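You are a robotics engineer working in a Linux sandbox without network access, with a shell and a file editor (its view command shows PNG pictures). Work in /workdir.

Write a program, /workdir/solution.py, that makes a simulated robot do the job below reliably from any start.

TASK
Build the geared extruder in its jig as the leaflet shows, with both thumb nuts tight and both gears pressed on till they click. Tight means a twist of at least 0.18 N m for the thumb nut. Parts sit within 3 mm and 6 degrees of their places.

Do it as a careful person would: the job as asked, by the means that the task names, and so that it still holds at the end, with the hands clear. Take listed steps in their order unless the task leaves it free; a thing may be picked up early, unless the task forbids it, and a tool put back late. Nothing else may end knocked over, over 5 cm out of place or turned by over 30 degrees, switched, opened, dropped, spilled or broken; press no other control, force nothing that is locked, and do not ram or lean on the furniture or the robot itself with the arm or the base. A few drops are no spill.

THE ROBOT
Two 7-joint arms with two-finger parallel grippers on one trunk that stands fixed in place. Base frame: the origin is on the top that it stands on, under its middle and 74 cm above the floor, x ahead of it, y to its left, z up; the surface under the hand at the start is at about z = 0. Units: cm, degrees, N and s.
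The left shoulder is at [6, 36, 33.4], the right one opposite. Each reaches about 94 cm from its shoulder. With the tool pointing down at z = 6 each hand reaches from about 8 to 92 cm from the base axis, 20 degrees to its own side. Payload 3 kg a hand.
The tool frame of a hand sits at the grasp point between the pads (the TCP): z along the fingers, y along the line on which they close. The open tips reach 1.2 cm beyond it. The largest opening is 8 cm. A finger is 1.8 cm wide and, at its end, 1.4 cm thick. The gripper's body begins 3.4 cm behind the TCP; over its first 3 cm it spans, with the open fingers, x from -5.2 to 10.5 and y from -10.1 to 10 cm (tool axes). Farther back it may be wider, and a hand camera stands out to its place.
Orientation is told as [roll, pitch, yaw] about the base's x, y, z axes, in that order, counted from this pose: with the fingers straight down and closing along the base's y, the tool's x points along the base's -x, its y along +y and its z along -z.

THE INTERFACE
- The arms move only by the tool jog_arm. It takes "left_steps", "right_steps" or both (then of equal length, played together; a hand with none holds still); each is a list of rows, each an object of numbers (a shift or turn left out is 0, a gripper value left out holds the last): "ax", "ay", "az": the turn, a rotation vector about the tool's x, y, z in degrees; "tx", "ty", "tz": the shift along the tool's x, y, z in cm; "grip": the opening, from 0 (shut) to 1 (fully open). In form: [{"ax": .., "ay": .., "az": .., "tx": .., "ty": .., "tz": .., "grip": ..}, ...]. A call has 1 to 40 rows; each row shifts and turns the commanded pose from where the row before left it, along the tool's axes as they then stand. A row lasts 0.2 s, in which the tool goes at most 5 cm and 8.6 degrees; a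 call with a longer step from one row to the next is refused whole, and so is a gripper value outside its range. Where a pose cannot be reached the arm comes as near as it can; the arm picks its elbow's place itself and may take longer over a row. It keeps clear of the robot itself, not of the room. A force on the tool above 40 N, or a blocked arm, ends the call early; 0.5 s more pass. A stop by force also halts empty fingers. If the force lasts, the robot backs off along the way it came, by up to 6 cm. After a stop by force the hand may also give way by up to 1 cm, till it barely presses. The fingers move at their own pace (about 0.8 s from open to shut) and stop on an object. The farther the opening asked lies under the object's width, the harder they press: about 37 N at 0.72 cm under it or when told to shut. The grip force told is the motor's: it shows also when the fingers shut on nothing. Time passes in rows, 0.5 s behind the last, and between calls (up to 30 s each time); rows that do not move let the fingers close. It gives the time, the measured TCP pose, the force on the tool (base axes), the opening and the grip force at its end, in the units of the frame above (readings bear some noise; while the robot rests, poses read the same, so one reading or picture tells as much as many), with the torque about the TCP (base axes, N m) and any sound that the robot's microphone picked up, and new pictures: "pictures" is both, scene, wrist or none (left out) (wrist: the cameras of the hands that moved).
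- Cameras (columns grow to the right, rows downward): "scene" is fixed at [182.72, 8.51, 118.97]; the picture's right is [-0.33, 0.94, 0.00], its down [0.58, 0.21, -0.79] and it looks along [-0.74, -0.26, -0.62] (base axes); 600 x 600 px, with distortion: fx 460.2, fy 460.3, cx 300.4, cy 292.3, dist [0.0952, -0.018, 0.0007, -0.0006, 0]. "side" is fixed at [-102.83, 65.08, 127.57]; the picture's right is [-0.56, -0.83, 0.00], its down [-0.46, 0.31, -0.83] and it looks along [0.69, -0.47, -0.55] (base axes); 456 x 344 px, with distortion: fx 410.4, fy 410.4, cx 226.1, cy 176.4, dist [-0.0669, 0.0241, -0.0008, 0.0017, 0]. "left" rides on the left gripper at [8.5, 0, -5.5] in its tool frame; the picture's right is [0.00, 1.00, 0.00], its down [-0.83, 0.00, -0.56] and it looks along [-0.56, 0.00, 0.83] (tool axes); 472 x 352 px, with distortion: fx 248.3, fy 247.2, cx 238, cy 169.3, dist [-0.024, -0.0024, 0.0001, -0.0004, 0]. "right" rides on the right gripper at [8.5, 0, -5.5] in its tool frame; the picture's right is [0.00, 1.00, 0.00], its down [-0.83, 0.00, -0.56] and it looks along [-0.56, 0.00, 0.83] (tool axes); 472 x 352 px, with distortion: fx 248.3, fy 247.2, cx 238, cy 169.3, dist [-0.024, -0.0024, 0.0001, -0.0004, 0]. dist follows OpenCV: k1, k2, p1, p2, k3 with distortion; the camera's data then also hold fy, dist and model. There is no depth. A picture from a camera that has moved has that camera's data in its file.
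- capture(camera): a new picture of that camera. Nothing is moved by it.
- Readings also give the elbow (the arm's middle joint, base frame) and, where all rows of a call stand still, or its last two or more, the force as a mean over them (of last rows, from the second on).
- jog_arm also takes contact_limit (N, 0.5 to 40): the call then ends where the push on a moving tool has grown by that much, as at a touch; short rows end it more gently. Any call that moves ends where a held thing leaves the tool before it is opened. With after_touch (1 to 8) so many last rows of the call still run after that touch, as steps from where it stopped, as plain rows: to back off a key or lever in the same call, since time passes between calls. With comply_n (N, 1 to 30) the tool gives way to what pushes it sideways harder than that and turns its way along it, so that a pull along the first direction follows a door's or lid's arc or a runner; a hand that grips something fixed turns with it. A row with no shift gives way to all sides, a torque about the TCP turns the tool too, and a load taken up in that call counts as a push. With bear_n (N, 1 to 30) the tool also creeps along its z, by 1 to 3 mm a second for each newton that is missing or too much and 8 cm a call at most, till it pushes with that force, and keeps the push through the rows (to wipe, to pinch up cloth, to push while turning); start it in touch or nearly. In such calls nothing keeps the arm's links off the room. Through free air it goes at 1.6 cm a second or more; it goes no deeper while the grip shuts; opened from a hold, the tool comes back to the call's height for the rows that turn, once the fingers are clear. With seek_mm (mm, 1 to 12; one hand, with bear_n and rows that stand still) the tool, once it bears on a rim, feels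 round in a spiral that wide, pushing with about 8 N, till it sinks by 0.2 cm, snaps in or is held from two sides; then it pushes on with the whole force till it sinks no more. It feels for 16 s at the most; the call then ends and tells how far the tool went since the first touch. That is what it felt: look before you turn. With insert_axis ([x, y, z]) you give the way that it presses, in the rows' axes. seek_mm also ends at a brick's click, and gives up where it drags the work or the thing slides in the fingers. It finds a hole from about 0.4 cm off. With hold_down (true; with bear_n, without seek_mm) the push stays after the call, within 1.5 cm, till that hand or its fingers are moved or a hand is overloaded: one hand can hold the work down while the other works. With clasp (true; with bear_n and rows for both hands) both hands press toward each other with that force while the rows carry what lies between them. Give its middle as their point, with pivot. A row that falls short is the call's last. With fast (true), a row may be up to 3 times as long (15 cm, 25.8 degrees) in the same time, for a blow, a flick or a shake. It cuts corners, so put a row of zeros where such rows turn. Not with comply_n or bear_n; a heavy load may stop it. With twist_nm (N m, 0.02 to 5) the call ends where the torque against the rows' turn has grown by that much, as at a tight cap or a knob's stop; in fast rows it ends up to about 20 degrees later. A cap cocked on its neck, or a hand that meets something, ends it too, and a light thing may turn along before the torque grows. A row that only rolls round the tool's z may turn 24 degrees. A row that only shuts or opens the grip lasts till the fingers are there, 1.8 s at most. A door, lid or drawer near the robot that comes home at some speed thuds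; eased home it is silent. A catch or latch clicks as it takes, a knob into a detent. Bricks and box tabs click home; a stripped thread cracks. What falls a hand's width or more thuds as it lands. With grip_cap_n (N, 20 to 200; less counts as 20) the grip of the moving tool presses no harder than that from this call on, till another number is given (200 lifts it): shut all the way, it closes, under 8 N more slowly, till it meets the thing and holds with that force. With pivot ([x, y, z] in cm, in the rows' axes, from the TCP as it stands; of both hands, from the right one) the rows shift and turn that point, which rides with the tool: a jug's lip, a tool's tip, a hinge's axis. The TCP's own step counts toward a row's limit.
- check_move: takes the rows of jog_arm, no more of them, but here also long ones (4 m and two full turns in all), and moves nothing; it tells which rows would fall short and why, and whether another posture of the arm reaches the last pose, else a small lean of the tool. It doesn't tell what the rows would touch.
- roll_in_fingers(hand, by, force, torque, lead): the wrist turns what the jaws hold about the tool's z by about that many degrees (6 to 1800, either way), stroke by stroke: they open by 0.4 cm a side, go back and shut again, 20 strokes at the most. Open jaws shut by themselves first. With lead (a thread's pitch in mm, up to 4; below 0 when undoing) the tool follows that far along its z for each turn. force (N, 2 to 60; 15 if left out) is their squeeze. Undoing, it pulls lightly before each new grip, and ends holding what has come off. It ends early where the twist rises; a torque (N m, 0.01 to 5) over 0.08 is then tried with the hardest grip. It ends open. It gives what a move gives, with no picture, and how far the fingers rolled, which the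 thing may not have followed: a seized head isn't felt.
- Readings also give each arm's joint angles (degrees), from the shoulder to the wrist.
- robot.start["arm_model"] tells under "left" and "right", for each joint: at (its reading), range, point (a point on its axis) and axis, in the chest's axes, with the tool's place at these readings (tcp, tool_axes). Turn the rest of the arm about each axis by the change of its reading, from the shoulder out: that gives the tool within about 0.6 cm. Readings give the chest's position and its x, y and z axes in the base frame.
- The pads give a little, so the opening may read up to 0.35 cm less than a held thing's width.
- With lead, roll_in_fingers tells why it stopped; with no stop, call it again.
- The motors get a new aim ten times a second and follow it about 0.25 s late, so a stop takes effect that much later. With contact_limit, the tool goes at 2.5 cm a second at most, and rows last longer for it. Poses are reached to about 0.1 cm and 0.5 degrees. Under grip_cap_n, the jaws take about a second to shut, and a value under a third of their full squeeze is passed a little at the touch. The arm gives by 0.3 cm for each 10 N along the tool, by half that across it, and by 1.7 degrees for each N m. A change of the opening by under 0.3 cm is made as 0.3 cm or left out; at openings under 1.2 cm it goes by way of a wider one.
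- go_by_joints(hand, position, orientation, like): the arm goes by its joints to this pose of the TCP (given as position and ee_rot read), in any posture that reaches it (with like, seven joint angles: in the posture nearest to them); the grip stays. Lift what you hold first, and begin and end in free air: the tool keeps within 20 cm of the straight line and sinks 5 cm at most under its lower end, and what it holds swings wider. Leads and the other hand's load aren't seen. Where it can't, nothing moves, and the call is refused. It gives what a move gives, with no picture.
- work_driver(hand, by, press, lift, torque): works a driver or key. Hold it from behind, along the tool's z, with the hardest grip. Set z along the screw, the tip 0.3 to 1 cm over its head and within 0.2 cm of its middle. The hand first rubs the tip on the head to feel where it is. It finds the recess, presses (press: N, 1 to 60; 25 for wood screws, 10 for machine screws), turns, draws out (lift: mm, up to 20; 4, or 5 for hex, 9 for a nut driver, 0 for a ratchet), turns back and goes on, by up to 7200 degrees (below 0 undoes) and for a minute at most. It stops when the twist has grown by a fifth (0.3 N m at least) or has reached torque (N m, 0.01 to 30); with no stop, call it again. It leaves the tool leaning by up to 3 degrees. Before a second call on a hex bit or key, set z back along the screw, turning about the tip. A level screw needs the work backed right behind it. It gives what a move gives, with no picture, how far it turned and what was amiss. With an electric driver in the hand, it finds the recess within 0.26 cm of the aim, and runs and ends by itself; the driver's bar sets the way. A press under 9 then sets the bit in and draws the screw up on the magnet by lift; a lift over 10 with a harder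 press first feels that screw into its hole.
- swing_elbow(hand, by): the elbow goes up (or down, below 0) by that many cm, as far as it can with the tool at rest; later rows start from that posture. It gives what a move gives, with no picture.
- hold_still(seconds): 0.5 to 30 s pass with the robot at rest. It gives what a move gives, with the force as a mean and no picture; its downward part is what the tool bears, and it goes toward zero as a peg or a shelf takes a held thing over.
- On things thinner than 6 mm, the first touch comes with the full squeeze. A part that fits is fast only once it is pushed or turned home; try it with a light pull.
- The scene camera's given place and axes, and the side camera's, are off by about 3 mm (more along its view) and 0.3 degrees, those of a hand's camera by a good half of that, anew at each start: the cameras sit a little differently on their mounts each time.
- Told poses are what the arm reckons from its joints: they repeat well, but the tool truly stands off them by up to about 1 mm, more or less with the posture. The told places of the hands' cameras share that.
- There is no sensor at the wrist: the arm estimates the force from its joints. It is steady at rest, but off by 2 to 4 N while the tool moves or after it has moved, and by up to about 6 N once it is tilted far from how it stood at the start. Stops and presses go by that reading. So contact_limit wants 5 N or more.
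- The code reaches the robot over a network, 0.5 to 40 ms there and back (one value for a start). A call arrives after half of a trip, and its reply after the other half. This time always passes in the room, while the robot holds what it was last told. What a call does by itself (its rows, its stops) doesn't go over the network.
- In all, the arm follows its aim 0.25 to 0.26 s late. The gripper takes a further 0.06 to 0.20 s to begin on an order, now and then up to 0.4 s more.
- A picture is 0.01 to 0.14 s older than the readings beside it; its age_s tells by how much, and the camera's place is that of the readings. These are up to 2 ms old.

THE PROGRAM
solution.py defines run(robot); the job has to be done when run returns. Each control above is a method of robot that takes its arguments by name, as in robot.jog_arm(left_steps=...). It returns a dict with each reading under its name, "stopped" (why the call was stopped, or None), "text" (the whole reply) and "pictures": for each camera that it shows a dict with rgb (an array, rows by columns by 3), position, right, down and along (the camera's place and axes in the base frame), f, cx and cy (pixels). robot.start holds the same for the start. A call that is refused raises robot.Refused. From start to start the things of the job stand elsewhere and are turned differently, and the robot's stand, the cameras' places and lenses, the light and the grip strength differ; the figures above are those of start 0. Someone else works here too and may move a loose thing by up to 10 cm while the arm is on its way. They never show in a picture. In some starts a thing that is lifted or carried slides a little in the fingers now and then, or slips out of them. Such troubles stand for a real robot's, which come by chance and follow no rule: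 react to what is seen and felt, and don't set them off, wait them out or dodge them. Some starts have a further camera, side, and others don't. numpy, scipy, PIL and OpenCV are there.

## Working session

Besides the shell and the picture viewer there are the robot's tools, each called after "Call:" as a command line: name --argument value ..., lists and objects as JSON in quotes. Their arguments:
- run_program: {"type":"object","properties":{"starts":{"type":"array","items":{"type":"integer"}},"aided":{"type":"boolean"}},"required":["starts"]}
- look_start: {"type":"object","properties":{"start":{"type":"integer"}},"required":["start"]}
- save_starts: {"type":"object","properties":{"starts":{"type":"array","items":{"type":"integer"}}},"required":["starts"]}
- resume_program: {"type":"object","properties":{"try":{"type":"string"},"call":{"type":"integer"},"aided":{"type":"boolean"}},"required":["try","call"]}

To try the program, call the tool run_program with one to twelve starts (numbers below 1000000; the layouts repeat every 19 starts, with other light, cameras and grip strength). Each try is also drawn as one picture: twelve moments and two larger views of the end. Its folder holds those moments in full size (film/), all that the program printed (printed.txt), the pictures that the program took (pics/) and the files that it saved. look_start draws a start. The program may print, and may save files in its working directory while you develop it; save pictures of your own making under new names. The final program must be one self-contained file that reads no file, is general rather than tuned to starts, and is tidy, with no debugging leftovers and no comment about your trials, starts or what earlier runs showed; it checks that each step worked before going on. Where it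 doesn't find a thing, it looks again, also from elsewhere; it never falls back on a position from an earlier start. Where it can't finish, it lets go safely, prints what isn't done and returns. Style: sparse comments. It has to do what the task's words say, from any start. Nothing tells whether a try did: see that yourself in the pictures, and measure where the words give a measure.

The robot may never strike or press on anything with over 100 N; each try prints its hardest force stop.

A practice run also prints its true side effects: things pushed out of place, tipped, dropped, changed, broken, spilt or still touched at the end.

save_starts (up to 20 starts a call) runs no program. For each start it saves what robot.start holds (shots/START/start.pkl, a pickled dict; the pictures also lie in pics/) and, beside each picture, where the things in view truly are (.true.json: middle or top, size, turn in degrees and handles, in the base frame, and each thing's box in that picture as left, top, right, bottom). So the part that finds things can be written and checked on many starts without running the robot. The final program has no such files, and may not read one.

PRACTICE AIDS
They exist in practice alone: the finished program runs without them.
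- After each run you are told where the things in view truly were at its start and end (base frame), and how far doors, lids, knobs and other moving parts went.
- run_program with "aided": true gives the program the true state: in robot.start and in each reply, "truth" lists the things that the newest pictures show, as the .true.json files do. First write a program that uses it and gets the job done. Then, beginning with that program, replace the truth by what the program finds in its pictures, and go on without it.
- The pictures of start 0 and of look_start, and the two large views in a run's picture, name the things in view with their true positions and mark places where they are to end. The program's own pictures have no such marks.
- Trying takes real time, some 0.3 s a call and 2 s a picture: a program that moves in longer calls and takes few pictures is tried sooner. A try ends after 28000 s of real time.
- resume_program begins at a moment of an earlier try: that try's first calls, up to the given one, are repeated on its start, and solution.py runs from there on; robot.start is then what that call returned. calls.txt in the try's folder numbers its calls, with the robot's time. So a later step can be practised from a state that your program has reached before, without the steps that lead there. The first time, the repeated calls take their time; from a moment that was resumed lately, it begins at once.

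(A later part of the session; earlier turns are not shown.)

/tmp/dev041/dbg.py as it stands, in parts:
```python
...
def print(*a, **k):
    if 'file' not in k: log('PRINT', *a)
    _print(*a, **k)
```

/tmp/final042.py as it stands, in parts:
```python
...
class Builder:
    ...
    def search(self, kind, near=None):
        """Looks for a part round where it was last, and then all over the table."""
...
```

Call:
run_program --starts '[162,163,164,165,166,167,168,169,170,171,172,173]' --aided false

```text
start 162: the program ran to its end; ended at 1450 s after 555 calls; force stops 0; side effects: none; picture: runs/042_start162/film.png
truly, at the start (base frame, cm): extruder motor middle [75.9, -14.3, 4.0], turned 154.0 degrees; sealed bearing middle [75.7, -3.0, 2.0], turned -180.0 degrees; drive shaft middle [64.2, -3.0, 3.4], turned -180.0 degrees; idler arm middle [56.4, -1.2, 1.8], turned 104.0 degrees; sealed bearing middle [70.2, -3.0, 2.0], turned -180.0 degrees; idler spring middle [80.1, -4.7, 1.4], turned 162.0 degrees; filament guide middle [59.9, 7.4, 1.8], turned -95.0 degrees; cover plate middle [47.7, -9.0, 2.1], turned -180.0 degrees; thumb nut middle [16.7, -0.7, 1.6], turned -67.0 degrees; thumb nut middle [14.4, -11.6, 1.6], turned -63.0 degrees; small gear middle [15.5, 10.6, 1.9], turned -167.0 degrees; large gear middle [27.7, 9.5, 1.9], turned 71.0 degrees; extruder leaflet middle [50.1, -30.5, 13.3], turned 180.0 degrees; extruder frame middle [47.7, 6.0, 3.6], turned -180.0 degrees; extruder kit board middle [47.7, -1.5, 1.0], turned -180.0 degrees
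truly, at the end (base frame, cm): extruder motor middle [51.0, 6.1, 4.5], turned 90.0 degrees; sealed bearing middle [44.5, 6.0, 4.2], turned 138.0 degrees; drive shaft middle [46.5, 6.1, 5.5], turned 106.0 degrees; idler arm middle [44.1, 6.8, 4.0], turned 178.0 degrees; sealed bearing middle [46.5, 6.1, 3.4], turned 123.0 degrees; idler spring middle [42.2, 8.1, 3.6], turned 0.0 degrees; filament guide middle [46.0, 8.8, 4.0], turned 180.0 degrees; cover plate middle [47.8, 6.0, 5.5], turned 180.0 degrees; thumb nut middle [41.3, 6.1, 6.6], turned -49.0 degrees; thumb nut middle [54.4, 6.0, 6.6], turned -4.0 degrees; small gear middle [51.0, 6.1, 7.0], turned 66.0 degrees; large gear middle [46.5, 6.1, 7.0], turned -38.0 degrees; extruder leaflet middle [50.1, -30.5, 13.3], turned 180.0 degrees
The extruder is built.

start 163: the program ran to its end; ended at 1703 s after 644 calls; force stops 0; side effects: none; picture: runs/042_start163/film.png
truly, at the start (base frame, cm): extruder motor middle [69.3, 12.9, 4.0], turned 147.0 degrees; sealed bearing middle [75.7, -3.0, 2.0], turned 180.0 degrees; drive shaft middle [64.2, -3.0, 3.4], turned 180.0 degrees; idler arm middle [57.4, 12.8, 1.8], turned -119.0 degrees; sealed bearing middle [70.2, -3.0, 2.0], turned 180.0 degrees; idler spring middle [83.3, -1.3, 0.6], turned 91.0 degrees; filament guide middle [52.2, -2.2, 1.8], turned -104.0 degrees; cover plate middle [47.7, -9.0, 2.1], turned -180.0 degrees; thumb nut middle [28.0, -4.4, 1.6], turned 76.0 degrees; small gear middle [22.7, 1.1, 1.9], turned 70.0 degrees; large gear middle [14.1, 2.9, 1.9], turned -81.0 degrees; extruder leaflet middle [47.3, -30.4, 13.3], turned -178.0 degrees; extruder kit board middle [47.7, -1.5, 1.0], turned -180.0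 degrees; extruder frame middle [47.7, 6.0, 3.6], turned -180.0 degrees
truly, at the end (base frame, cm): extruder motor middle [51.0, 5.8, 4.5], turned 180.0 degrees; sealed bearing middle [44.5, 6.0, 4.2], turned 104.0 degrees; drive shaft middle [46.6, 5.9, 5.5], turned -108.0 degrees; idler arm middle [44.2, 6.7, 4.0], turned 179.0 degrees; sealed bearing middle [46.6, 6.0, 3.4], turned -115.0 degrees; idler spring middle [42.4, 7.8, 3.6], turned 180.0 degrees; filament guide middle [46.0, 8.7, 4.0], turned 180.0 degrees; cover plate middle [47.8, 5.9, 5.5], turned 180.0 degrees; thumb nut middle [54.4, 5.9, 6.6], turned 178.0 degrees; thumb nut middle [41.3, 5.9, 6.6], turned 121.0 degrees; small gear middle [51.0, 5.9, 7.0], turned 163.0 degrees; large gear middle [46.6, 5.9, 7.0], turned 35.0 degrees; extruder leaflet middle [47.3, -30.4, 13.3], turned -178.0 degrees
cover plate: the fingers cannot get at it
cover plate: the fingers cannot get at it
cover plate: the fingers cannot get at it
cover plate: the fingers did not close on it
second thumb nut: it slipped out of the fingers
The extruder is built.

start 164: the program ran to its end; ended at 1336 s after 515 calls; force stops 0; side effects: none; picture: runs/042_start164/film.png
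truly, at the start (base frame, cm): extruder motor middle [75.5, -10.2, 4.0], turned -19.0 degrees; sealed bearing middle [75.7, -3.0, 2.0], turned -180.0 degrees; drive shaft middle [64.2, -3.0, 3.4], turned -180.0 degrees; idler arm middle [65.2, 9.5, 2.2], turned 29.0 degrees; sealed bearing middle [70.2, -3.0, 2.0], turned -180.0 degrees; idler spring middle [84.2, -3.1, 0.6], turned 21.0 degrees; filament guide middle [76.3, 1.0, 1.8], turned -174.0 degrees; cover plate middle [47.7, -9.0, 2.1], turned -180.0 degrees; thumb nut middle [47.8, -15.4, 1.6], turned -9.0 degrees; thumb nut middle [35.0, 7.7, 1.6], turned -118.0 degrees; small gear middle [27.9, -11.3, 1.9], turned -50.0 degrees; large gear middle [17.0, -6.9, 1.9], turned -78.0 degrees; extruder leaflet middle [49.3, -30.8, 13.3], turned -179.0 degrees; extruder kit board middle [47.7, -1.5, 1.0], turned -180.0 degrees; extruder frame middle [47.7, 6.0, 3.6], turned -180.0 degrees
truly, at the end (base frame, cm): extruder motor middle [50.9, 6.1, 4.5], turned -90.0 degrees; sealed bearing middle [44.4, 6.1, 4.2], turned 108.0 degrees; drive shaft middle [46.5, 6.1, 5.5], turned 104.0 degrees; idler arm middle [44.1, 6.8, 4.0], turned 178.0 degrees; sealed bearing middle [46.5, 6.0, 3.4], turned 134.0 degrees; idler spring middle [42.1, 8.1, 3.6], turned 180.0 degrees; filament guide middle [46.0, 8.8, 4.0], turned 180.0 degrees; cover plate middle [47.8, 6.0, 5.5], turned 180.0 degrees; thumb nut middle [54.3, 6.0, 6.6], turned -129.0 degrees; thumb nut middle [41.2, 6.1, 6.6], turned -121.0 degrees; small gear middle [51.0, 6.1, 7.0], turned 65.0 degrees; large gear middle [46.5, 6.1, 7.0], turned 163.0 degrees; extruder leaflet middle [49.3, -30.8, 13.3], turned -179.0 degrees
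The extruder is built.

start 165: the program ran to its end; ended at 1401 s after 528 calls; force stops 0; side effects: none; picture: runs/042_start165/film.png
truly, at the start (base frame, cm): extruder motor middle [55.3, 13.9, 4.0], turned 0.0 degrees; sealed bearing middle [70.7, -3.0, 2.0], turned 180.0 degrees; drive shaft middle [59.2, -3.0, 3.4], turned 180.0 degrees; idler arm middle [76.1, 13.4, 1.8], turned -131.0 degrees; sealed bearing middle [65.2, -3.0, 2.0], turned 180.0 degrees; idler spring middle [79.8, 5.3, 0.9], turned -177.0 degrees; filament guide middle [66.1, -7.0, 1.8], turned 10.0 degrees; cover plate middle [42.7, -9.0, 2.1], turned -180.0 degrees; thumb nut middle [47.8, -3.0, 1.6], turned 166.0 degrees; thumb nut middle [27.3, 14.8, 1.6], turned 162.0 degrees; small gear middle [18.7, -15.8, 1.9], turned -104.0 degrees; large gear middle [10.0, 7.5, 1.9], turned -107.0 degrees; extruder leaflet middle [42.1, -31.1, 13.3], turned -178.0 degrees; extruder kit board middle [42.7, -1.5, 1.0], turned -180.0 degrees; extruder frame middle [42.7, 6.0, 3.6], turned -180.0 degrees
truly, at the end (base frame, cm): extruder motor middle [46.1, 5.9, 4.5], turned 90.0 degrees; sealed bearing middle [39.6, 5.9, 4.2], turned -104.0 degrees; drive shaft middle [41.5, 5.9, 5.5], turned -103.0 degrees; idler arm middle [39.2, 6.6, 4.0], turned 177.0 degrees; sealed bearing middle [41.5, 5.9, 3.4], turned -123.0 degrees; idler spring middle [37.3, 7.9, 3.6], turned 0.0 degrees; filament guide middle [41.1, 8.7, 4.0], turned 180.0 degrees; cover plate middle [42.8, 5.9, 5.5], turned 180.0 degrees; thumb nut middle [49.4, 5.9, 6.8], turned -57.0 degrees; thumb nut middle [36.3, 5.9, 6.6], turned -163.0 degrees; small gear middle [46.1, 5.9, 7.0], turned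 0.0 degrees; large gear middle [41.5, 5.9, 7.0], turned 90.0 degrees; extruder leaflet middle [42.1, -31.1, 13.3], turned -178.0 degrees
large gear: the fingers met something beside it
The extruder is built.

start 166: the program ran to its end; ended at 1782 s after 656 calls; force stops 0; side effects: none; picture: runs/042_start166/film.png
truly, at the start (base frame, cm): extruder motor middle [67.9, -15.3, 4.0], turned -88.0 degrees; sealed bearing middle [75.7, -3.0, 2.0], turned 180.0 degrees; drive shaft middle [64.2, -3.0, 3.4], turned 180.0 degrees; idler arm middle [62.2, -10.7, 1.8], turned 90.0 degrees; sealed bearing middle [70.2, -3.0, 2.0], turned 180.0 degrees; idler spring middle [78.9, 2.7, 1.4], turned -83.0 degrees; filament guide middle [55.2, -14.9, 1.8], turned -91.0 degrees; cover plate middle [47.7, -9.0, 2.1], turned -180.0 degrees; thumb nut middle [44.4, -15.4, 1.6], turned 123.0 degrees; thumb nut middle [43.0, 12.9, 1.6], turned -27.0 degrees; small gear middle [26.8, 7.8, 1.9], turned 158.0 degrees; extruder leaflet middle [45.0, -30.9, 13.3], turned 180.0 degrees; extruder frame middle [47.7, 6.0, 3.6], turned -180.0 degrees; extruder kit board middle [47.7, -1.5, 1.0], turned -180.0 degrees
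truly, at the end (base frame, cm): extruder motor middle [51.0, 5.9, 4.5], turned 0.0 degrees; sealed bearing middle [44.5, 5.9, 4.2], turned 104.0 degrees; drive shaft middle [46.6, 5.9, 5.5], turned -166.0 degrees; idler arm middle [44.1, 6.6, 4.0], turned 179.0 degrees; sealed bearing middle [46.5, 5.9, 3.4], turned -111.0 degrees; idler spring middle [42.3, 7.9, 3.6], turned 0.0 degrees; filament guide middle [46.0, 8.6, 4.0], turned -180.0 degrees; cover plate middle [47.8, 5.9, 5.5], turned 180.0 degrees; thumb nut middle [54.4, 5.9, 6.6], turned 75.0 degrees; thumb nut middle [41.3, 5.9, 6.6], turned 29.0 degrees; small gear middle [51.0, 5.9, 7.0], turned -101.0 degrees; large gear middle [46.6, 5.9, 7.0], turned 91.0 degrees; extruder leaflet middle [45.0, -30.9, 13.3], turned 180.0 degrees
drive shaft: it slipped out of the fingers
idler arm: it slipped out of the fingers
cover plate: it slipped out of the fingers
cover plate: the fingers did not close on it
second thumb nut: it slipped out of the fingers
The extruder is built.

start 167: the program ran to its end; ended at 1342 s after 524 calls; force stops 0; side effects: none; picture: runs/042_start167/film.png
truly, at the start (base frame, cm): extruder motor middle [40.7, -1.3, 4.0], turned -176.0 degrees; sealed bearing middle [75.7, -3.0, 2.0], turned 180.0 degrees; drive shaft middle [64.2, -3.0, 3.4], turned 180.0 degrees; idler arm middle [73.1, 10.1, 2.0], turned -32.0 degrees; sealed bearing middle [70.2, -3.0, 2.0], turned 180.0 degrees; idler spring middle [65.5, 7.0, 1.4], turned -72.0 degrees; filament guide middle [66.0, -7.8, 1.8], turned 56.0 degrees; cover plate middle [47.7, -9.0, 2.1], turned -180.0 degrees; thumb nut middle [20.4, -15.3, 1.6], turned -149.0 degrees; thumb nut middle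 [56.6, 12.9, 1.6], turned -156.0 degrees; small gear middle [49.0, -15.0, 1.9], turned 93.0 degrees; large gear middle [20.3, -6.1, 1.9], turned 170.0 degrees; extruder leaflet middle [45.2, -31.1, 13.3], turned 178.0 degrees; extruder kit board middle [47.7, -1.5, 1.0], turned -180.0 degrees; extruder frame middle [47.7, 6.0, 3.6], turned -180.0 degrees
truly, at the end (base frame, cm): extruder motor middle [51.0, 5.9, 4.5], turned -91.0 degrees; sealed bearing middle [44.4, 5.9, 4.2], turned 109.0 degrees; drive shaft middle [46.5, 5.9, 5.5], turned -105.0 degrees; idler arm middle [44.1, 6.7, 4.0], turned 177.0 degrees; sealed bearing middle [46.5, 5.9, 3.4], turned -126.0 degrees; idler spring middle [42.3, 7.9, 3.6], turned 180.0 degrees; filament guide middle [46.0, 8.7, 4.0], turned 180.0 degrees; cover plate middle [47.7, 6.0, 5.5], turned 180.0 degrees; thumb nut middle [54.3, 5.9, 6.6], turned -56.0 degrees; thumb nut middle [41.2, 6.0, 6.6], turned -105.0 degrees; small gear middle [50.9, 5.9, 7.0], turned -156.0 degrees; large gear middle [46.5, 5.9, 7.0], turned -72.0 degrees; extruder leaflet middle [45.2, -31.1, 13.3], turned 178.0 degrees
The extruder is built.

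start 168: the program ran to its end; ended at 1298 s after 505 calls; force stops 0; side effects: none; picture: runs/042_start168/film.png
truly, at the start (base frame, cm): extruder motor middle [41.6, 14.9, 4.0], turned -174.0 degrees; sealed bearing middle [75.7, -3.0, 2.0], turned -180.0 degrees; drive shaft middle [64.2, -3.0, 3.4], turned 180.0 degrees; idler arm middle [75.0, -19.5, 1.6], turned -60.0 degrees; sealed bearing middle [70.2, -3.0, 2.0], turned -180.0 degrees; idler spring middle [63.3, 1.6, 1.4], turned 30.0 degrees; filament guide middle [71.3, 11.0, 1.8], turned 128.0 degrees; cover plate middle [47.7, -9.0, 2.1], turned -180.0 degrees; thumb nut middle [34.1, 12.6, 1.6], turned 84.0 degrees; thumb nut middle [15.9, 1.1, 1.6], turned 122.0 degrees; small gear middle [27.9, 2.0, 1.9], turned 13.0 degrees; large gear middle [26.8, -13.2, 1.9], turned 176.0 degrees; extruder leaflet middle [49.1, -31.5, 13.3], turned -179.0 degrees; extruder kit board middle [47.7, -1.5, 1.0], turned -180.0 degrees; extruder frame middle [47.7, 6.0, 3.6], turned -180.0 degrees
truly, at the end (base frame, cm): extruder motor middle [51.1, 6.0, 4.5], turned -90.0 degrees; sealed bearing middle [44.4, 6.0, 4.2], turned 105.0 degrees; drive shaft middle [46.6, 6.0, 5.5], turned -104.0 degrees; idler arm middle [44.1, 6.7, 4.0], turned 180.0 degrees; idler spring middle [42.2, 8.1, 3.6], turned 0.0 degrees; filament guide middle [46.0, 8.8, 4.0], turned -180.0 degrees; cover plate middle [47.8, 6.0, 5.5], turned 180.0 degrees; thumb nut middle [41.3, 6.0, 6.6], turned 125.0 degrees; thumb nut middle [54.4, 6.0, 6.6], turned 142.0 degrees; small gear middle [51.1, 5.9, 7.0], turned -100.0 degrees; large gear middle [46.6, 6.0, 7.0], turned -68.0 degrees; extruder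 leaflet middle [49.1, -31.5, 13.3], turned -179.0 degrees
The extruder is built.

start 169: the program ran to its end; ended at 1601 s after 607 calls; force stops 0; side effects: none; picture: runs/042_start169/film.png
truly, at the start (base frame, cm): extruder motor middle [54.0, 14.6, 4.0], turned -95.0 degrees; sealed bearing middle [75.7, -3.0, 2.0], turned 180.0 degrees; drive shaft middle [64.2, -3.0, 3.4], turned 180.0 degrees; idler arm middle [58.7, -12.2, 1.8], turned -10.0 degrees; sealed bearing middle [70.2, -3.0, 2.0], turned 180.0 degrees; idler spring middle [79.1, -9.3, 1.4], turned 96.0 degrees; filament guide middle [68.6, 11.6, 1.8], turned -37.0 degrees; cover plate middle [47.7, -9.0, 2.1], turned -180.0 degrees; thumb nut middle [35.5, -11.4, 1.6], turned -99.0 degrees; thumb nut middle [15.9, -13.8, 1.6], turned 84.0 degrees; small gear middle [37.6, -0.3, 1.9], turned -109.0 degrees; large gear middle [17.0, 6.9, 1.9], turned -86.0 degrees; extruder leaflet middle [49.8, -30.7, 13.3], turned 179.0 degrees; extruder frame middle [47.7, 6.0, 3.6], turned -180.0 degrees; extruder kit board middle [47.7, -1.5, 1.0], turned -180.0 degrees
truly, at the end (base frame, cm): extruder motor middle [50.8, 6.1, 4.5], turned 0.0 degrees; sealed bearing middle [44.2, 6.1, 4.2], turned 108.0 degrees; drive shaft middle [46.3, 6.1, 5.5], turned -103.0 degrees; idler arm middle [43.9, 6.8, 4.0], turned -180.0 degrees; sealed bearing middle [46.3, 6.1, 3.4], turned -120.0 degrees; idler spring middle [41.9, 8.0, 3.6], turned 0.0 degrees; filament guide middle [45.8, 8.8, 4.0], turned 180.0 degrees; cover plate middle [47.7, 6.0, 5.5], turned -180.0 degrees; thumb nut middle [41.1, 6.1, 6.6], turned 177.0 degrees; thumb nut middle [54.2, 6.1, 6.6], turned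 -8.0 degrees; small gear middle [50.9, 6.1, 7.0], turned 0.0 degrees; large gear middle [46.3, 6.1, 7.0], turned -25.0 degrees; extruder leaflet middle [49.8, -30.7, 13.3], turned 179.0 degrees
large gear: it slipped out of the fingers
large gear: it slipped out of the fingers
The extruder is built.

start 170: the program ran to its end; ended at 1299 s after 517 calls; force stops 0; side effects: none; picture: runs/042_start170/film.png
truly, at the start (base frame, cm): extruder motor middle [53.0, 14.3, 4.0], turned -41.0 degrees; sealed bearing middle [75.7, -3.0, 2.0], turned -180.0 degrees; drive shaft middle [64.2, -3.0, 3.4], turned -180.0 degrees; idler arm middle [76.4, 8.6, 2.6], turned -146.0 degrees; sealed bearing middle [70.2, -3.0, 2.0], turned -180.0 degrees; idler spring middle [76.8, -9.6, 1.4], turned -6.0 degrees; filament guide middle [59.8, 0.9, 1.8], turned -128.0 degrees; cover plate middle [47.7, -9.0, 2.1], turned -180.0 degrees; thumb nut middle [59.9, 6.7, 1.6], turned -89.0 degrees; thumb nut middle [38.3, -14.2, 1.6], turned 170.0 degrees; small gear middle [32.3, -6.4, 1.9], turned 93.0 degrees; large gear middle [19.9, -7.0, 1.9], turned 162.0 degrees; extruder leaflet middle [45.6, -31.3, 13.3], turned 180.0 degrees; extruder kit board middle [47.7, -1.5, 1.0], turned -180.0 degrees; extruder frame middle [47.7, 6.0, 3.6], turned -180.0 degrees
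truly, at the end (base frame, cm): extruder motor middle [50.9, 6.0, 4.5], turned 0.0 degrees; sealed bearing middle [44.4, 6.0, 4.2], turned 109.0 degrees; drive shaft middle [46.4, 6.0, 5.5], turned -105.0 degrees; idler arm middle [44.1, 6.7, 4.0], turned 177.0 degrees; idler spring middle [42.1, 8.0, 3.6], turned -1.0 degrees; filament guide middle [45.9, 8.8, 4.0], turned 180.0 degrees; cover plate middle [47.7, 6.0, 5.5], turned 180.0 degrees; thumb nut middle [41.2, 6.0, 6.6], turned -133.0 degrees; thumb nut middle [54.3, 6.0, 6.6], turned 56.0 degrees; small gear middle [50.9, 6.0, 7.0], turned -163.0 degrees; large gear middle [46.4, 6.0, 7.0], turned -79.0 degrees; extruder leaflet middle [45.6, -31.3, 13.3], turned 180.0 degrees
The extruder is built.

start 171: the program ran to its end; ended at 1389 s after 547 calls; force stops 0; side effects: none; picture: runs/042_start171/film.png
truly, at the start (base frame, cm): extruder motor middle [72.5, 13.0, 4.0], turned -129.0 degrees; sealed bearing middle [75.7, -3.0, 2.0], turned -180.0 degrees; drive shaft middle [64.2, -3.0, 3.4], turned -180.0 degrees; idler arm middle [73.0, -14.5, 1.8], turned 103.0 degrees; sealed bearing middle [70.2, -3.0, 2.0], turned -180.0 degrees; idler spring middle [77.8, 6.7, 1.4], turned -98.0 degrees; filament guide middle [38.6, -1.7, 1.8], turned -112.0 degrees; cover plate middle [47.7, -9.0, 2.1], turned -180.0 degrees; thumb nut middle [14.9, 1.4, 1.6], turned 125.0 degrees; thumb nut middle [22.8, -0.8, 1.6], turned 141.0 degrees; small gear middle [15.5, -12.4, 1.9], turned 83.0 degrees; large gear middle [29.5, -10.7, 1.9], turned -111.0 degrees; extruder leaflet middle [47.5, -30.2, 13.3], turned 180.0 degrees; extruder kit board middle [47.7, -1.5, 1.0],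 turned -180.0 degrees; extruder frame middle [47.7, 6.0, 3.6], turned -180.0 degrees
truly, at the end (base frame, cm): extruder motor middle [51.0, 6.2, 4.5], turned -90.0 degrees; sealed bearing middle [44.3, 6.2, 4.2], turned 115.0 degrees; drive shaft middle [46.4, 6.2, 5.5], turned -105.0 degrees; idler arm middle [43.9, 6.9, 4.0], turned -180.0 degrees; sealed bearing middle [46.4, 6.2, 3.4], turned -119.0 degrees; idler spring middle [42.1, 8.0, 3.6], turned 0.0 degrees; filament guide middle [45.9, 8.9, 4.0], turned -180.0 degrees; cover plate middle [47.7, 6.2, 5.5], turned -180.0 degrees; thumb nut middle [54.3, 6.1, 6.6], turned 149.0 degrees; thumb nut middle [41.2, 6.1, 6.6], turned 172.0 degrees; small gear middle [51.0, 6.2, 7.0], turned 1.0 degrees; large gear middle [46.4, 6.2, 7.0], turned 154.0 degrees; extruder leaflet middle [47.5, -30.2, 13.3], turned 180.0 degrees
The extruder is built.

start 172: the program ran to its end; ended at 1408 s after 544 calls; force stops 0; side effects: none; picture: runs/042_start172/film.png
truly, at the start (base frame, cm): extruder motor middle [40.8, -2.3, 4.0], turned -130.0 degrees; sealed bearing middle [75.7, -3.0, 2.0], turned 180.0 degrees; drive shaft middle [64.2, -3.0, 3.4], turned 180.0 degrees; idler arm middle [64.6, -10.2, 1.8], turned 173.0 degrees; sealed bearing middle [70.2, -3.0, 2.0], turned 180.0 degrees; idler spring middle [80.3, -12.2, 1.4], turned -8.0 degrees; filament guide middle [67.5, 14.6, 1.8], turned 55.0 degrees; cover plate middle [47.7, -9.0, 2.1], turned -180.0 degrees; thumb nut middle [25.7, 11.4, 1.6], turned 50.0 degrees; thumb nut middle [55.2, 13.9, 1.6], turned 146.0 degrees; small gear middle [46.3, -16.8, 1.9], turned 135.0 degrees; large gear middle [33.9, 12.0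, 1.9], turned -109.0 degrees; extruder leaflet middle [50.7, -30.4, 13.3], turned -178.0 degrees; extruder frame middle [47.7, 6.0, 3.6], turned -180.0 degrees; extruder kit board middle [47.7, -1.5, 1.0], turned -180.0 degrees; blue network lead middle [93.0, 12.8, 0.3]
truly, at the end (base frame, cm): extruder motor middle [51.0, 5.8, 4.5], turned 0.0 degrees; sealed bearing middle [44.5, 5.8, 4.2], turned 113.0 degrees; drive shaft middle [46.5, 5.8, 5.5], turned -106.0 degrees; idler arm middle [44.2, 6.6, 4.0], turned 178.0 degrees; sealed bearing middle [46.5, 5.8, 3.4], turned -116.0 degrees; idler spring middle [42.2, 7.8, 3.6], turned 0.0 degrees; filament guide middle [46.0, 8.6, 4.0], turned 180.0 degrees; cover plate middle [47.9, 5.8, 5.5], turned -180.0 degrees; thumb nut middle [54.4, 5.8, 6.6], turned 87.0 degrees; thumb nut middle [41.3, 5.9, 6.6], turned -151.0 degrees; small gear middle [51.0, 5.8, 7.0], turned -131.0 degrees; large gear middle [46.5, 5.8, 7.0], turned -27.0 degrees; extruder leaflet middle [50.7, -30.4, 13.3], turned -178.0 degrees
The extruder is built.

start 173: the program ran to its end; ended at 1859 s after 717 calls; force stops 0; side effects: none; picture: runs/042_start173/film.png
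truly, at the start (base frame, cm): extruder motor middle [60.6, -10.5, 4.0], turned -153.0 degrees; sealed bearing middle [75.7, -3.0, 2.0], turned 180.0 degrees; drive shaft middle [64.2, -3.0, 3.4], turned 180.0 degrees; idler arm middle [80.8, 3.1, 1.8], turned 154.0 degrees; sealed bearing middle [70.2, -3.0, 2.0], turned 180.0 degrees; idler spring middle [52.8, 13.0, 1.4], turned -93.0 degrees; filament guide middle [76.0, -11.9, 1.8], turned -158.0 degrees; cover plate middle [47.7, -9.0, 2.1], turned -180.0 degrees; thumb nut middle [42.8, -16.2, 1.6], turned -103.0 degrees; thumb nut middle [19.8, 11.5, 1.6], turned -120.0 degrees; small gear middle [20.1, 6.1, 1.9], turned -83.0 degrees; large gear middle [31.7, -5.6, 1.9], turned 44.0 degrees; extruder leaflet middle [47.7, -29.5, 13.3], turned 180.0 degrees; extruder frame middle [47.7, 6.0, 3.6], turned -180.0 degrees; extruder kit board middle [47.7, -1.5, 1.0], turned -180.0 degrees
truly, at the end (base frame, cm): extruder motor middle [51.0, 6.1, 4.5], turned -1.0 degrees; drive shaft middle [46.5, 6.1, 5.5], turned -105.0 degrees; idler arm middle [44.0, 6.8, 4.0], turned -179.0 degrees; sealed bearing middle [46.5, 6.0, 3.4], turned -115.0 degrees; cover plate middle [47.7, 6.1, 5.5], turned 180.0 degrees; thumb nut middle [54.3, 6.0, 6.6], turned 32.0 degrees; thumb nut middle [41.2, 6.1, 6.6], turned -95.0 degrees; small gear middle [51.0, 6.1, 7.0], turned 156.0 degrees; large gear middle [46.5, 6.1, 7.0], turned -45.0 degrees; extruder leaflet middle [47.7, -29.5, 13.3], turned 180.0 degrees
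motor: it slipped out of the fingers
motor: it slipped out of the fingers
motor: it slipped out of the fingers
second thumb nut: it slipped out of the fingers
The extruder is built.
```

```bash
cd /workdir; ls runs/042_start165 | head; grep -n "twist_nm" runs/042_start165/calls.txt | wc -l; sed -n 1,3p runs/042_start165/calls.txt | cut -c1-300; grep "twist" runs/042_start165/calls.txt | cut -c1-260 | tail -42
```

```text
calls.txt
film
film.png
pics
printed.txt
solution.py
0
1 1.6 s jog_arm
2 2.3 s jog_arm
3 5.6 s jog_arm
```

```bash
cd /workdir && cat dev/kitviews.py; python3 dev/kitviews.py 042_start165 042_start173
```

```text
"""kitviews.py run_start... : last views of the kit (two before the gears go on, two at the end) -> /tmp/a.jpg"""
import sys,glob,json,numpy as np,cv2
from PIL import Image
rows=[]
for r in sys.argv[1:]:
    fs=sorted([f for f in glob.glob(f'/workdir/runs/{r}/pics/*.png') if '/000_' not in f],key=lambda f:int(f.split('/')[-1].split('_')[0]))
    out=[]
    for f in fs:
        j=json.load(open(f[:-3]+'json'));d=np.array([46.5,6,4.5])-j['position'];z=d@j['along']
        if not 8<z<22: continue
        u,v=238+248*(d@j['right'])/z,169+248*(d@j['down'])/z
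        if abs(u-238)<60 and abs(v-169)<60: out.append((f,u,v,z))
    row=[]
    for f,u,v,z in [out[i] for i in (-10,-9,-2,-1)]:
        k=z/14*2.0;M=np.array([[k,0,160-k*u],[0,k,160-k*v]])
        im=cv2.warpAffine(np.array(Image.open(f).convert('RGB')),M,(320,320),flags=cv2.INTER_CUBIC)
        cv2.putText(im,r[9:]+' '+f.split('/')[-1][:-4],(3,14),0,.5,(255,255,255),1);row.append(im)
    rows.append(np.hstack(row))
Image.fromarray(np.vstack(rows)).save('/tmp/a.jpg',quality=88)
```

View /tmp/a.jpg

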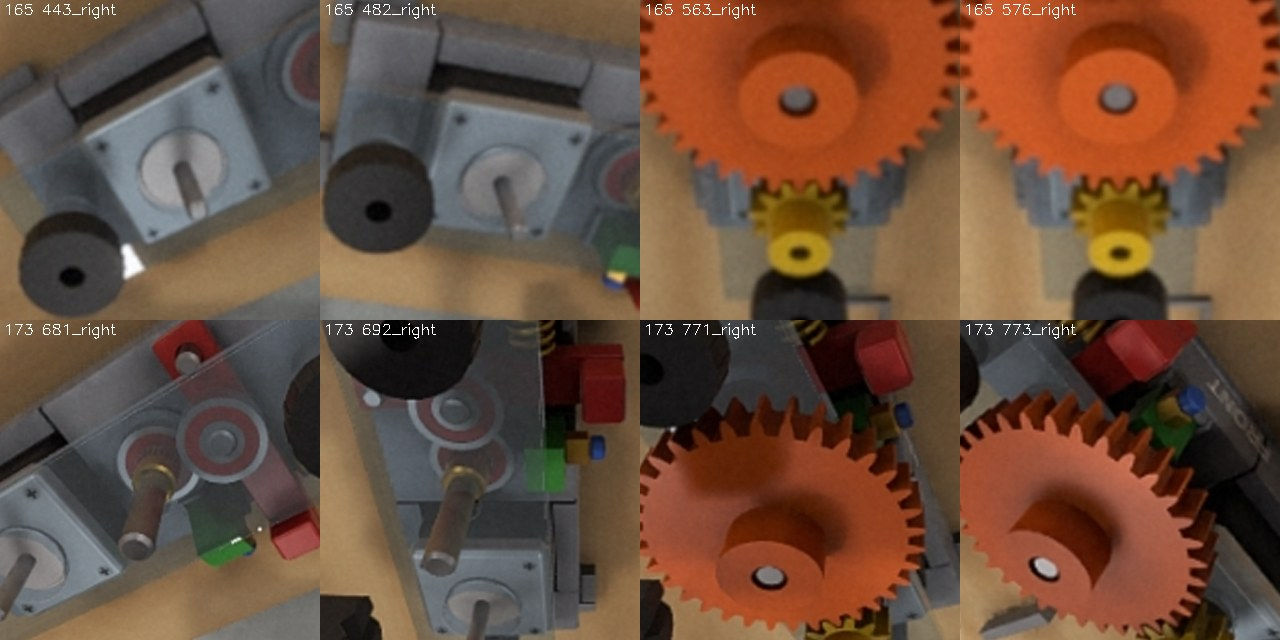

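```bash
cd /workdir && ls runs/042_start165/pics | grep png | tail -32 | tr '\n' ' '; sed -n 365,490p runs/042_start165/calls.txt | awk '{printf "%s:%s ", $1,$2}'; echo; ls runs/042_start164/pics | grep png | tail -32 | tr '\n' ' '; cat dev/mk.py
```

```text
422_right.png 428_right.png 430_right.png 441_right.png 443_right.png 480_right.png 482_right.png 484_right.png 486_right.png 489_left.png 491_left.png 494_left.png 500_left.png 502_left.png 510_left.png 512_left.png 524_left.png 526_left.png 529_right.png 531_right.png 533_right.png 543_right.png 545_right.png 547_right.png 554_right.png 556_right.png 563_right.png 565_right.png 576_right.png 578_right.png 580_right.png 583_right.png 365:940.4 366:943.8 367:944.5 368:953.2 369:953.9 370:957.3 371:958.0 372:962.5 373:963.2 374:964.6 375:966.5 376:968.4 377:969.5 378:971.6 379:972.3 380:975.5 381:976.2 382:978.9 383:980.7 384:997.8 385:999.3 386:1002.7 387:1004.2 388:1006.5 389:1007.9 390:1010.5 391:1011.2 392:1014.6 393:1015.3 394:1021.1 395:1022.4 396:1024.3 397:1026.4 398:1029.8 399:1031.5 400:1035.2 401:1036.9 402:1041.0 403:1042.3 404:1045.4 405:1055.1 406:1059.4 407:1061.1 408:1065.4 409:1066.4 410:1069.7 411:1078.7 412:1082.4 413:1084.5 414:1087.8 415:1096.3 416:1100.6 417:1102.9 418:1106.7 419:1108.8 420:1113.2 421:1114.6 422:1118.0 423:1123.5 424:1124.6 425:1126.9 426:1128.4 427:1130.2 428:1130.9 429:1134.3 430:1135.0 431:1140.2 432:1140.9 433:1144.3 434:1145.0 435:1165.0 436:1170.7 437:1171.4 438:1174.8 439:1175.5 440:1180.4 441:1181.1 442:1183.5 443:1185.5 444:1187.2 445:1188.3 446:1190.6 447:1191.3 448:1196.2 449:1196.9 450:1200.2 451:1202.2 452:1208.6 453:1210.0 454:1212.3 455:1213.8 456:1215.1 457:1215.8 458:1219.2 459:1219.9 460:1225.9 461:1227.4 462:1229.3 463:1231.6 464:1233.9 465:1236.2 466:1238.5 467:1240.7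 468:1242.4 469:1243.6 470:1244.3 471:1247.8 472:1248.5 473:1258.3 474:1264.5 475:1265.2 476:1268.6 477:1269.3 478:1276.3 479:1277.0 480:1279.3 481:1280.5 482:1281.6 483:1282.7 484:1283.8 485:1284.9 486:1287.2 487:1288.5 488:1291.0 489:1291.8 490:1294.6 
404_right.png 408_left.png 410_left.png 412_left.png 418_left.png 420_left.png 430_left.png 432_left.png 481_left.png 483_left.png 485_left.png 487_left.png 489_left.png 492_left.png 494_left.png 500_left.png 502_left.png 509_left.png 511_left.png 523_left.png 525_left.png 528_right.png 530_right.png 532_right.png 538_right.png 540_right.png 548_right.png 550_right.png 561_right.png 563_right.png 565_right.png 567_right.png """mk.py [final] [stop=N] [state=runs/x/stateNNN.pkl] [exp=file]"""
import sys,glob,base64,zlib
a=dict((x.split('=')+[1])[:2] for x in sys.argv[1:])
s=''.join(open(f).read() for f in sorted(glob.glob('/workdir/dev/p[0-9]_*.py')))
if 'final' not in a:
    s+=open('/workdir/dev/dbg.py').read()+'LIMIT=%s\n'%a.get('limit',4500)+'STOP=%s\nSTATE=%r\n'%(a.get('stop',99),base64.b64encode(zlib.compress(open(a['state'],'rb').read())) if 'state' in a else None)+open('/workdir/dev/hooks.py').read()
    if 'exp' in a: s+=open(a['exp']).read()
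open('/workdir/solution.py','w').write(s);compile(s,'solution','exec');print(len(s.splitlines()),'lines')
import os,runpy,ast,builtins
os.chdir('/tmp');g=runpy.run_path('/workdir/solution.py');t=ast.parse(s)
stored={n.id for n in ast.walk(t) if isinstance(n,ast.Name) and not isinstance(n.ctx,ast.Load)}|{n.arg for n in ast.walk(t) if isinstance(n,ast.arg)}|{n.name for n in ast.walk(t) if isinstance(n,(ast.FunctionDef,ast.ExceptHandler))}
bad={n.id for n in ast.walk(t) if isinstance(n,ast.Name)}-stored-set(g)-set(dir(builtins))-{'experiment'}
attrs=stored|{n.attr for n in ast.walk(t) if isinstance(n,ast.Attribute) and isinstance(n.ctx,ast.Store)}
bad|={n.attr for n in ast.walk(t) if isinstance(n,ast.Attribute) and ast.unparse(n.value) in('self','arm','self.arm','world','self.world','part')}-attrs
print('loads; undefined:',bad)
```

```bash
cd /workdir && grep -h "twist_nm': 0.4" runs/041_start15[1-3]/log.txt | cut -c1-260 | head -8; echo; for f in runs/03[2-8]_start*/log.txt runs/041_start*/log.txt; do grep "twist_nm': 0.4" $f | grep -o "stopped in row [0-9]*" ; done | sort | uniq -c | sort -k5 -g; echo; grep -n "twist\|tighten" dev/hooks.py dev/dbg.py
```

```text
[437 1211] {'twist_nm': 0.4} STOP:stopped in row 3 (right hand): the torque grew by the amount asked; the commanded pose is now the measured one p [41.18 6.0 7.42] F [-0.2 2.9 1.9] Tz -0.01 gap 2.43
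[516 1459] {'twist_nm': 0.4} STOP:stopped in row 9 (left hand): the torque grew by the amount asked; the commanded pose is now the measured one p [54.25 6.07 7.34] F [0.2 -0.5 1.5] Tz -0.18 gap 2.34
[379 1035] {'twist_nm': 0.4} STOP:stopped in row 19 (right hand): the torque grew by the amount asked; the commanded pose is now the measured one p [41.14 6.09 7.28] F [-0.2 0.2 0.2] Tz -0.28 gap 2.36
[469 1303] {'twist_nm': 0.4} STOP:stopped in row 18 (right hand): the torque grew by the amount asked; the commanded pose is now the measured one p [54.27 6.13 7.37] F [-0.1 1.1 -0.1] Tz -0.19 gap 2.36
[469 1211] {'twist_nm': 0.4} STOP:stopped in row 7 (right hand): the torque grew by the amount asked; the commanded pose is now the measured one p [41.13 6.13 7.31] F [0.1 2.3 1.1] Tz -0.16 gap 2.36
[546 1430] {'twist_nm': 0.4} STOP:stopped in row 3 (right hand): the torque grew by the amount asked; the commanded pose is now the measured one p [54.22 6.08 7.39] F [0.5 2.3 0.4] Tz -0.24 gap 2.33

     24 stopped in row 3
      8 stopped in row 4
      9 stopped in row 5
     13 stopped in row 6
      7 stopped in row 7
      5 stopped in row 8
      5 stopped in row 9
      3 stopped in row 10
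      3 stopped in row 11
      4 stopped in row 12
      3 stopped in row 13
      2 stopped in row 14
      3 stopped in row 15
      2 stopped in row 16
      3 stopped in row 18
      3 stopped in row 19
      2 stopped in row 21
      3 stopped in row 22
      2 stopped in row 23
      1 stopped in row 26
      1 stopped in row 30
      1 stopped in row 31
      1 stopped in row 32
      1 stopped in row 38

dev/hooks.py:17:for _n in ('press', 'tighten', 'square_idler', 'centre_spring', 'right_guide', 'recover', 'search', 'caught', 'set_down', 'nudge'):
```

```bash
cd /workdir && cat > solution.py <<'E'
import numpy as np
from scipy.spatial.transform import Rotation
def run(robot):
    S='right'
    def info(tag,r):
        nut=[(t['centre'],t.get('turn',t.get('yaw'))) for t in r.get('truth',[]) if t['name']=='thumb nut' and t['centre'][0]>46]
        print(tag,str(r['stopped'])[:19],'p',r[S+'_position'],r[S+'_ee_rot'],'F',r[S+'_ft_force'],'T',r[S+'_wrist_torque'],'gap',r[S+'_finger_gap'],nut)
        return r
    r=info('start',robot.start);print(r[S+'_joint angles'])
    jog=lambda rows,**k: robot.jog_arm(right_steps=rows,**k)
    early=0
    for i in range(14):
        yaw=r[S+'_ee_rot'][2]
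        g=jog([{"grip":3.3/8},{'tz':0.03 if i<6 else 0}]+[{"az":(yaw-58)/6}]*6+[{},{"grip":0}],grip_cap_n=200)
        r=jog([{"az":116/40}]*40,twist_nm=0.4)
        print(' grip T',g[S+'_wrist_torque'][2],'F',g[S+'_ft_force'])
        info(i,r)
        if i==0: print([t for t in jog([{}],pictures='wrist').get('truth',[]) if t['name']=='thumb nut'])
        p=jog([{}],pictures='wrist')
        print('   nut',[(t['centre'],[t[k] for k in t if 'turn' in k or 'yaw' in k]) for t in p.get('truth',[]) if t['name']=='thumb nut' and t['centre'][0]>46])
        early=early+1 if r['stopped'] and r[S+'_ee_rot'][2]>25 else 0
        if early>=4: break
E
```

```text
(no output)
```

Call:
resume_program --try "042_start165" --call 423 --aided true

```text
start 165: the program ran to its end; ended at 1261 s after 43 calls; force stops 0; side effects: ex nut0 is still touched; picture: runs/043_start165/film.png
truly, at the start (base frame, cm): extruder motor middle [55.3, 13.9, 4.0], turned 0.0 degrees; sealed bearing middle [70.7, -3.0, 2.0], turned 180.0 degrees; drive shaft middle [59.2, -3.0, 3.4], turned 180.0 degrees; idler arm middle [76.1, 13.4, 1.8], turned -131.0 degrees; sealed bearing middle [65.2, -3.0, 2.0], turned 180.0 degrees; idler spring middle [79.8, 5.3, 0.9], turned -177.0 degrees; filament guide middle [66.1, -7.0, 1.8], turned 10.0 degrees; cover plate middle [42.7, -9.0, 2.1], turned -180.0 degrees; thumb nut middle [47.8, -3.0, 1.6], turned 166.0 degrees; thumb nut middle [27.3, 14.8, 1.6], turned 162.0 degrees; small gear middle [18.7, -15.8, 1.9], turned -104.0 degrees; large gear middle [10.0, 7.5, 1.9], turned -107.0 degrees; extruder leaflet middle [42.1, -31.1, 13.3], turned -178.0 degrees; extruder kit board middle [42.7, -1.5, 1.0], turned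 -180.0 degrees; extruder frame middle [42.7, 6.0, 3.6], turned -180.0 degrees
truly, at the end (base frame, cm): extruder motor middle [46.0, 5.9, 4.5], turned 90.0 degrees; sealed bearing middle [39.5, 5.9, 4.2], turned -104.0 degrees; drive shaft middle [41.5, 5.9, 5.5], turned -103.0 degrees; idler arm middle [39.2, 6.7, 4.0], turned 177.0 degrees; sealed bearing middle [41.4, 5.9, 3.4], turned -124.0 degrees; idler spring middle [37.3, 7.9, 3.6], turned 0.0 degrees; filament guide middle [41.0, 8.7, 4.0], turned 179.0 degrees; cover plate middle [42.8, 5.9, 5.5], turned 179.0 degrees; thumb nut middle [49.4, 5.9, 6.6], turned -136.0 degrees; small gear middle [18.7, -15.9, 1.9], turned -104.0 degrees; large gear middle [10.0, 7.5, 1.9], turned -107.0 degrees; extruder frame middle [42.8, 6.0, 3.6], turned 180.0 degrees; extruder kit board middle [42.7, -1.5, 1.0], turned 180.0 degrees; extruder leaflet middle [42.1, -31.1, 13.3], turned -178.0 degrees; white network lead middle [88.0, 6.0, 0.3]; blue network lead middle [88.0, 12.8, 0.3]
6.7], 73.0)]
   nut [([49.4, 5.9, 6.7], [73.0])]
 grip T -0.07 F [0.9, -0.4, 1.9]
2 None p [49.28, 6.0, 7.57] [0.2, 0.1, -57.9] F [0.1, -0.4, 2.2] T [0.11, -0.16, 0.02] gap 2.35 [([49.3, 5.9, 6.7], -36.0)]
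   nut [([49.3, 5.9, 6.7], [-36.0])]
 grip T -0.03 F [-0.6, 1.8, 1.8]
3 None p [49.33, 5.94, 7.52] [0.2, 0.4, -58.2] F [-1.5, 0.4, 2.4] T [-0.11, -0.43, 0.05] gap 2.51 [([49.4, 5.9, 6.7], -153.0)]
   nut [([49.4, 5.9, 6.7], [-153.0])]
 grip T -0.03 F [-0.1, -0.3, 1.6]
4 None p [49.3, 5.98, 7.45] [0.2, 0.2, -57.7] F [1.1, 0.9, 2.6] T [0.06, 0.01, -0.02] gap 2.35 [([49.3, 5.9, 6.6], 99.0)]
   nut [([49.3, 5.9, 6.6], [99.0])]
 grip T 0.14 F [-1.6, 1.1, 3.1]
5 None p [49.3, 5.99, 7.61] [0.2, 0.4, -58.0] F [-0.7, -0.8, 4.7] T [0.13, -0.12, -0.09] gap 2.51 [([49.3, 5.9, 6.6], -17.0)]
   nut [([49.3, 5.9, 6.6], [-17.0])]
 grip T -0.01 F [-0.8, 0.6, 1.9]
6 None p [49.29, 5.99, 7.46] [0.2, 0.3, -57.6] F [0.7, 0.7, 1.7] T [-0.05, -0.12, 0.17] gap 2.35 [([49.3, 5.9, 6.6], -125.0)]
   nut [([49.3, 5.9, 6.6], [-125.0])]
 grip T 0.02 F [1.2, -0.7, 2.0]
7 stopped in row 11 ( p [49.32, 5.99, 7.49] [0.3, -0.1, 29.7] F [-0.1, 1.3, 1.2] T [-0.04, -0.15, -0.16] gap 2.35 [([49.4, 5.9, 6.6], -128.0)]
   nut [([49.4, 5.9, 6.6], [-128.0])]
 grip T 0.02 F [-0.1, 0.3, 1.4]
8 stopped in row 2 (r p [49.32, 6.0, 7.5] [0.4, -0.2, 57.1] F [-1.4, -0.1, 3.4] T [-0.03, 0.03, -0.03] gap 2.51 [([49.4, 5.9, 6.6], -128.0)]
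   nut [([49.4, 5.9, 6.6], [-128.0])]
 grip T 0.15 F [0.0, 0.3, 2.8]
9 stopped in row 13 ( p [49.35, 6.01, 7.51] [0.5, 0.0, 25.5] F [0.5, 1.4, 2.3] T [-0.03, 0.0, -0.34] gap 2.35 [([49.4, 5.9, 6.6], -132.0)]
   nut [([49.4, 5.9, 6.6], [-132.0])]
 grip T 0.18 F [-2.7, -1.2, 4.3]
10 stopped in row 14 ( p [49.35, 6.01, 7.49] [0.5, -0.1, 20.8] F [-1.4, 1.7, 1.3] T [-0.14, -0.21, -0.06] gap 2.35 [([49.4, 5.9, 6.6], -135.0)]
   nut [([49.4, 5.9, 6.6], [-135.0])]
 grip T 0.11 F [-1.9, 2.3, 2.0]
11 stopped in row 2 (r p [49.32, 6.0, 7.5] [0.5, -0.1, 57.6] F [-0.4, 1.9, 2.5] T [-0.3, -0.22, 0.04] gap 2.44 [([49.4, 5.9, 6.6], -136.0)]
   nut [([49.4, 5.9, 6.6], [-136.0])]
 grip T 0.05 F [0.3, 1.4, 2.5]
12 stopped in row 3 (r p [49.32, 6.01, 7.49] [0.4, -0.1, 56.5] F [1.6, 0.7, 3.4] T [0.15, 0.11, -0.1] gap 2.46 [([49.4, 5.9, 6.6], -136.0)]
   nut [([49.4, 5.9, 6.6], [-136.0])]
 grip T 0.08 F [0.9, 0.4, 4.2]
13 stopped in row 2 (r p [49.32, 6.01, 7.48] [0.2, -0.2, 57.7] F [2.0, 1.7, 2.7] T [-0.11, 0.11, 0.0] gap 2.44 [([49.4, 5.9, 6.6], -136.0)]
   nut [([49.4, 5.9, 6.6], [-136.0])]
```

```bash
cd /workdir && head -12 runs/043_start165/printed.txt | cut -c1-420; grep -h "twist_nm" runs/041_start152/log.txt | cut -c1-220 | sed 's/the torque grew by the amount asked; the commanded pose is now the measured one//' | head -40
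```

```text
start stopped in row 18 ( p [49.33, 5.98, 7.65] [0.3, 0.1, 10.2] F [-0.2, 0.6, 1.7] T [0.05, -0.17, 0.15] gap 2.35 [([49.4, 5.9, 6.8], -57.0)]
[57.7, 32.6, -13.5, 114.9, 13.6, 33.9, 24.7]
 grip T -0.02 F [0.6, 0.8, 2.9]
0 None p [49.31, 6.01, 7.62] [0.1, 0.4, -57.9] F [-0.1, -0.6, 2.2] T [0.08, -0.11, -0.04] gap 2.35 [([49.4, 5.9, 6.8], -171.0)]
[{'name': 'thumb nut', 'centre': [49.4, 5.9, 6.8], 'size': [2.6, 2.6, 1.5], 'yaw': -171.0, 'tilt': 0, 'foot_top_z': [6.0, 7.5]}, {'name': 'thumb nut', 'centre': [36.3, 6.0, 6.6], 'size': [2.6, 2.6, 1.5], 'yaw': -163.0, 'tilt': 0, 'foot_top_z': [5.8, 7.3]}]
   nut [([49.4, 5.9, 6.8], [-171.0])]
 grip T -0.01 F [-0.1, 1.5, 2.0]
1 None p [49.3, 5.99, 7.55] [0.2, 0.5, -58.1] F [0.2, 0.2, 2.1] T [-0.03, -0.04, 0.05] gap 2.51 [([49.4, 5.9, 6.7], 73.0)]
   nut [([49.4, 5.9, 6.7], [73.0])]
 grip T -0.07 F [0.9, -0.4, 1.9]
2 None p [49.28, 6.0, 7.57] [0.2, 0.1, -57.9] F [0.1, -0.4, 2.2] T [0.11, -0.16, 0.02] gap 2.35 [([49.3, 5.9, 6.7], -36.0)]
   nut [([49.3, 5.9, 6.7], [-36.0])]
[363 962] {'twist_nm': 0.25} STOP:stopped in row 3 (right hand):  p [41.17 6.05 7.41] F [0.6 0.3 0.7] Tz -0.02 gap 2.53
[367 986] {'twist_nm': 0.25} STOP:stopped in row 3 (right hand):  p [41.16 6.03 7.63] F [-0.4 0.0 0.9] Tz 0.07 gap 2.36
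[377 1025] {'twist_nm': 0.25} STOP:stopped in row 3 (right hand):  p [41.13 6.1 7.36] F [-0.3 0.8 0.3] Tz 0.06 gap 2.53
[379 1035] {'twist_nm': 0.4} STOP:stopped in row 19 (right hand):  p [41.14 6.09 7.28] F [-0.2 0.2 0.2] Tz -0.28 gap 2.36
[441 1208] {'twist_nm': 0.25} STOP:stopped in row 3 (right hand):  p [54.28 6.16 7.76] F [-0.8 0.4 0.2] Tz -0.07 gap 2.53
[451 1242] {'twist_nm': 0.25} STOP:stopped in row 3 (right hand):  p [54.31 6.13 7.7] F [-0.5 0.5 0.2] Tz 0.02 gap 2.36
[467 1295] {'twist_nm': 0.25} STOP:stopped in row 3 (right hand):  p [54.32 6.2 7.49] F [1.1 0.1 -1.0] Tz -0.07 gap 2.43
[469 1303] {'twist_nm': 0.4} STOP:stopped in row 18 (right hand):  p [54.27 6.13 7.37] F [-0.1 1.1 -0.1] Tz -0.19 gap 2.36
```

```bash
cd /workdir; for d in runs/03[0-8]_start* runs/041_start*; do f=$d/log.txt; [ -f $f ] && grep -A1 "examine thumb nut" $f | grep -v '^--' | paste - - | grep MISFIT | python3 -c "
import sys,re
for l in sys.stdin:
    m=re.search(r'true \[([^\]]*)\].*MISFIT \[([^\]]*)\]',l)
    if m:
        t=[float(x) for x in m.group(1).split()];f=[float(x) for x in m.group(2).split()]
        if f[0]<0.8: print('$d'[5:],t[2],*f)
"; done > /tmp/nut.txt; wc -l /tmp/nut.txt; awk '$2>6.65 && $2<7.05' /tmp/nut.txt | head; echo seated proud quantiles; awk '$2<=6.65{print $4}' /tmp/nut.txt | sort -g | awk '{a[NR]=$1}END{print NR, a[1],a[int(NR*.1)],a[int(NR*.5)],a[int(NR*.9)],a[int(NR*.97)],a[NR]}'; awk '$2>7.05{print $4-($2-6.6)}' /tmp/nut.txt | sort -g | awk '{a[NR]=$1}END{print NR, a[1],a[int(NR*.1)],a[int(NR*.5)],a[int(NR*.9)],a[NR]}'
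```

```text
252 /tmp/nut.txt
030_start20 6.8 0.02 0.27 0.0
038_start78 6.8 0.01 0.3 0.0
seated proud quantiles
124 -0.0 0.01 0.06 0.09 0.11 0.16
126 0.01 0.06 0.1 0.13 0.2
```

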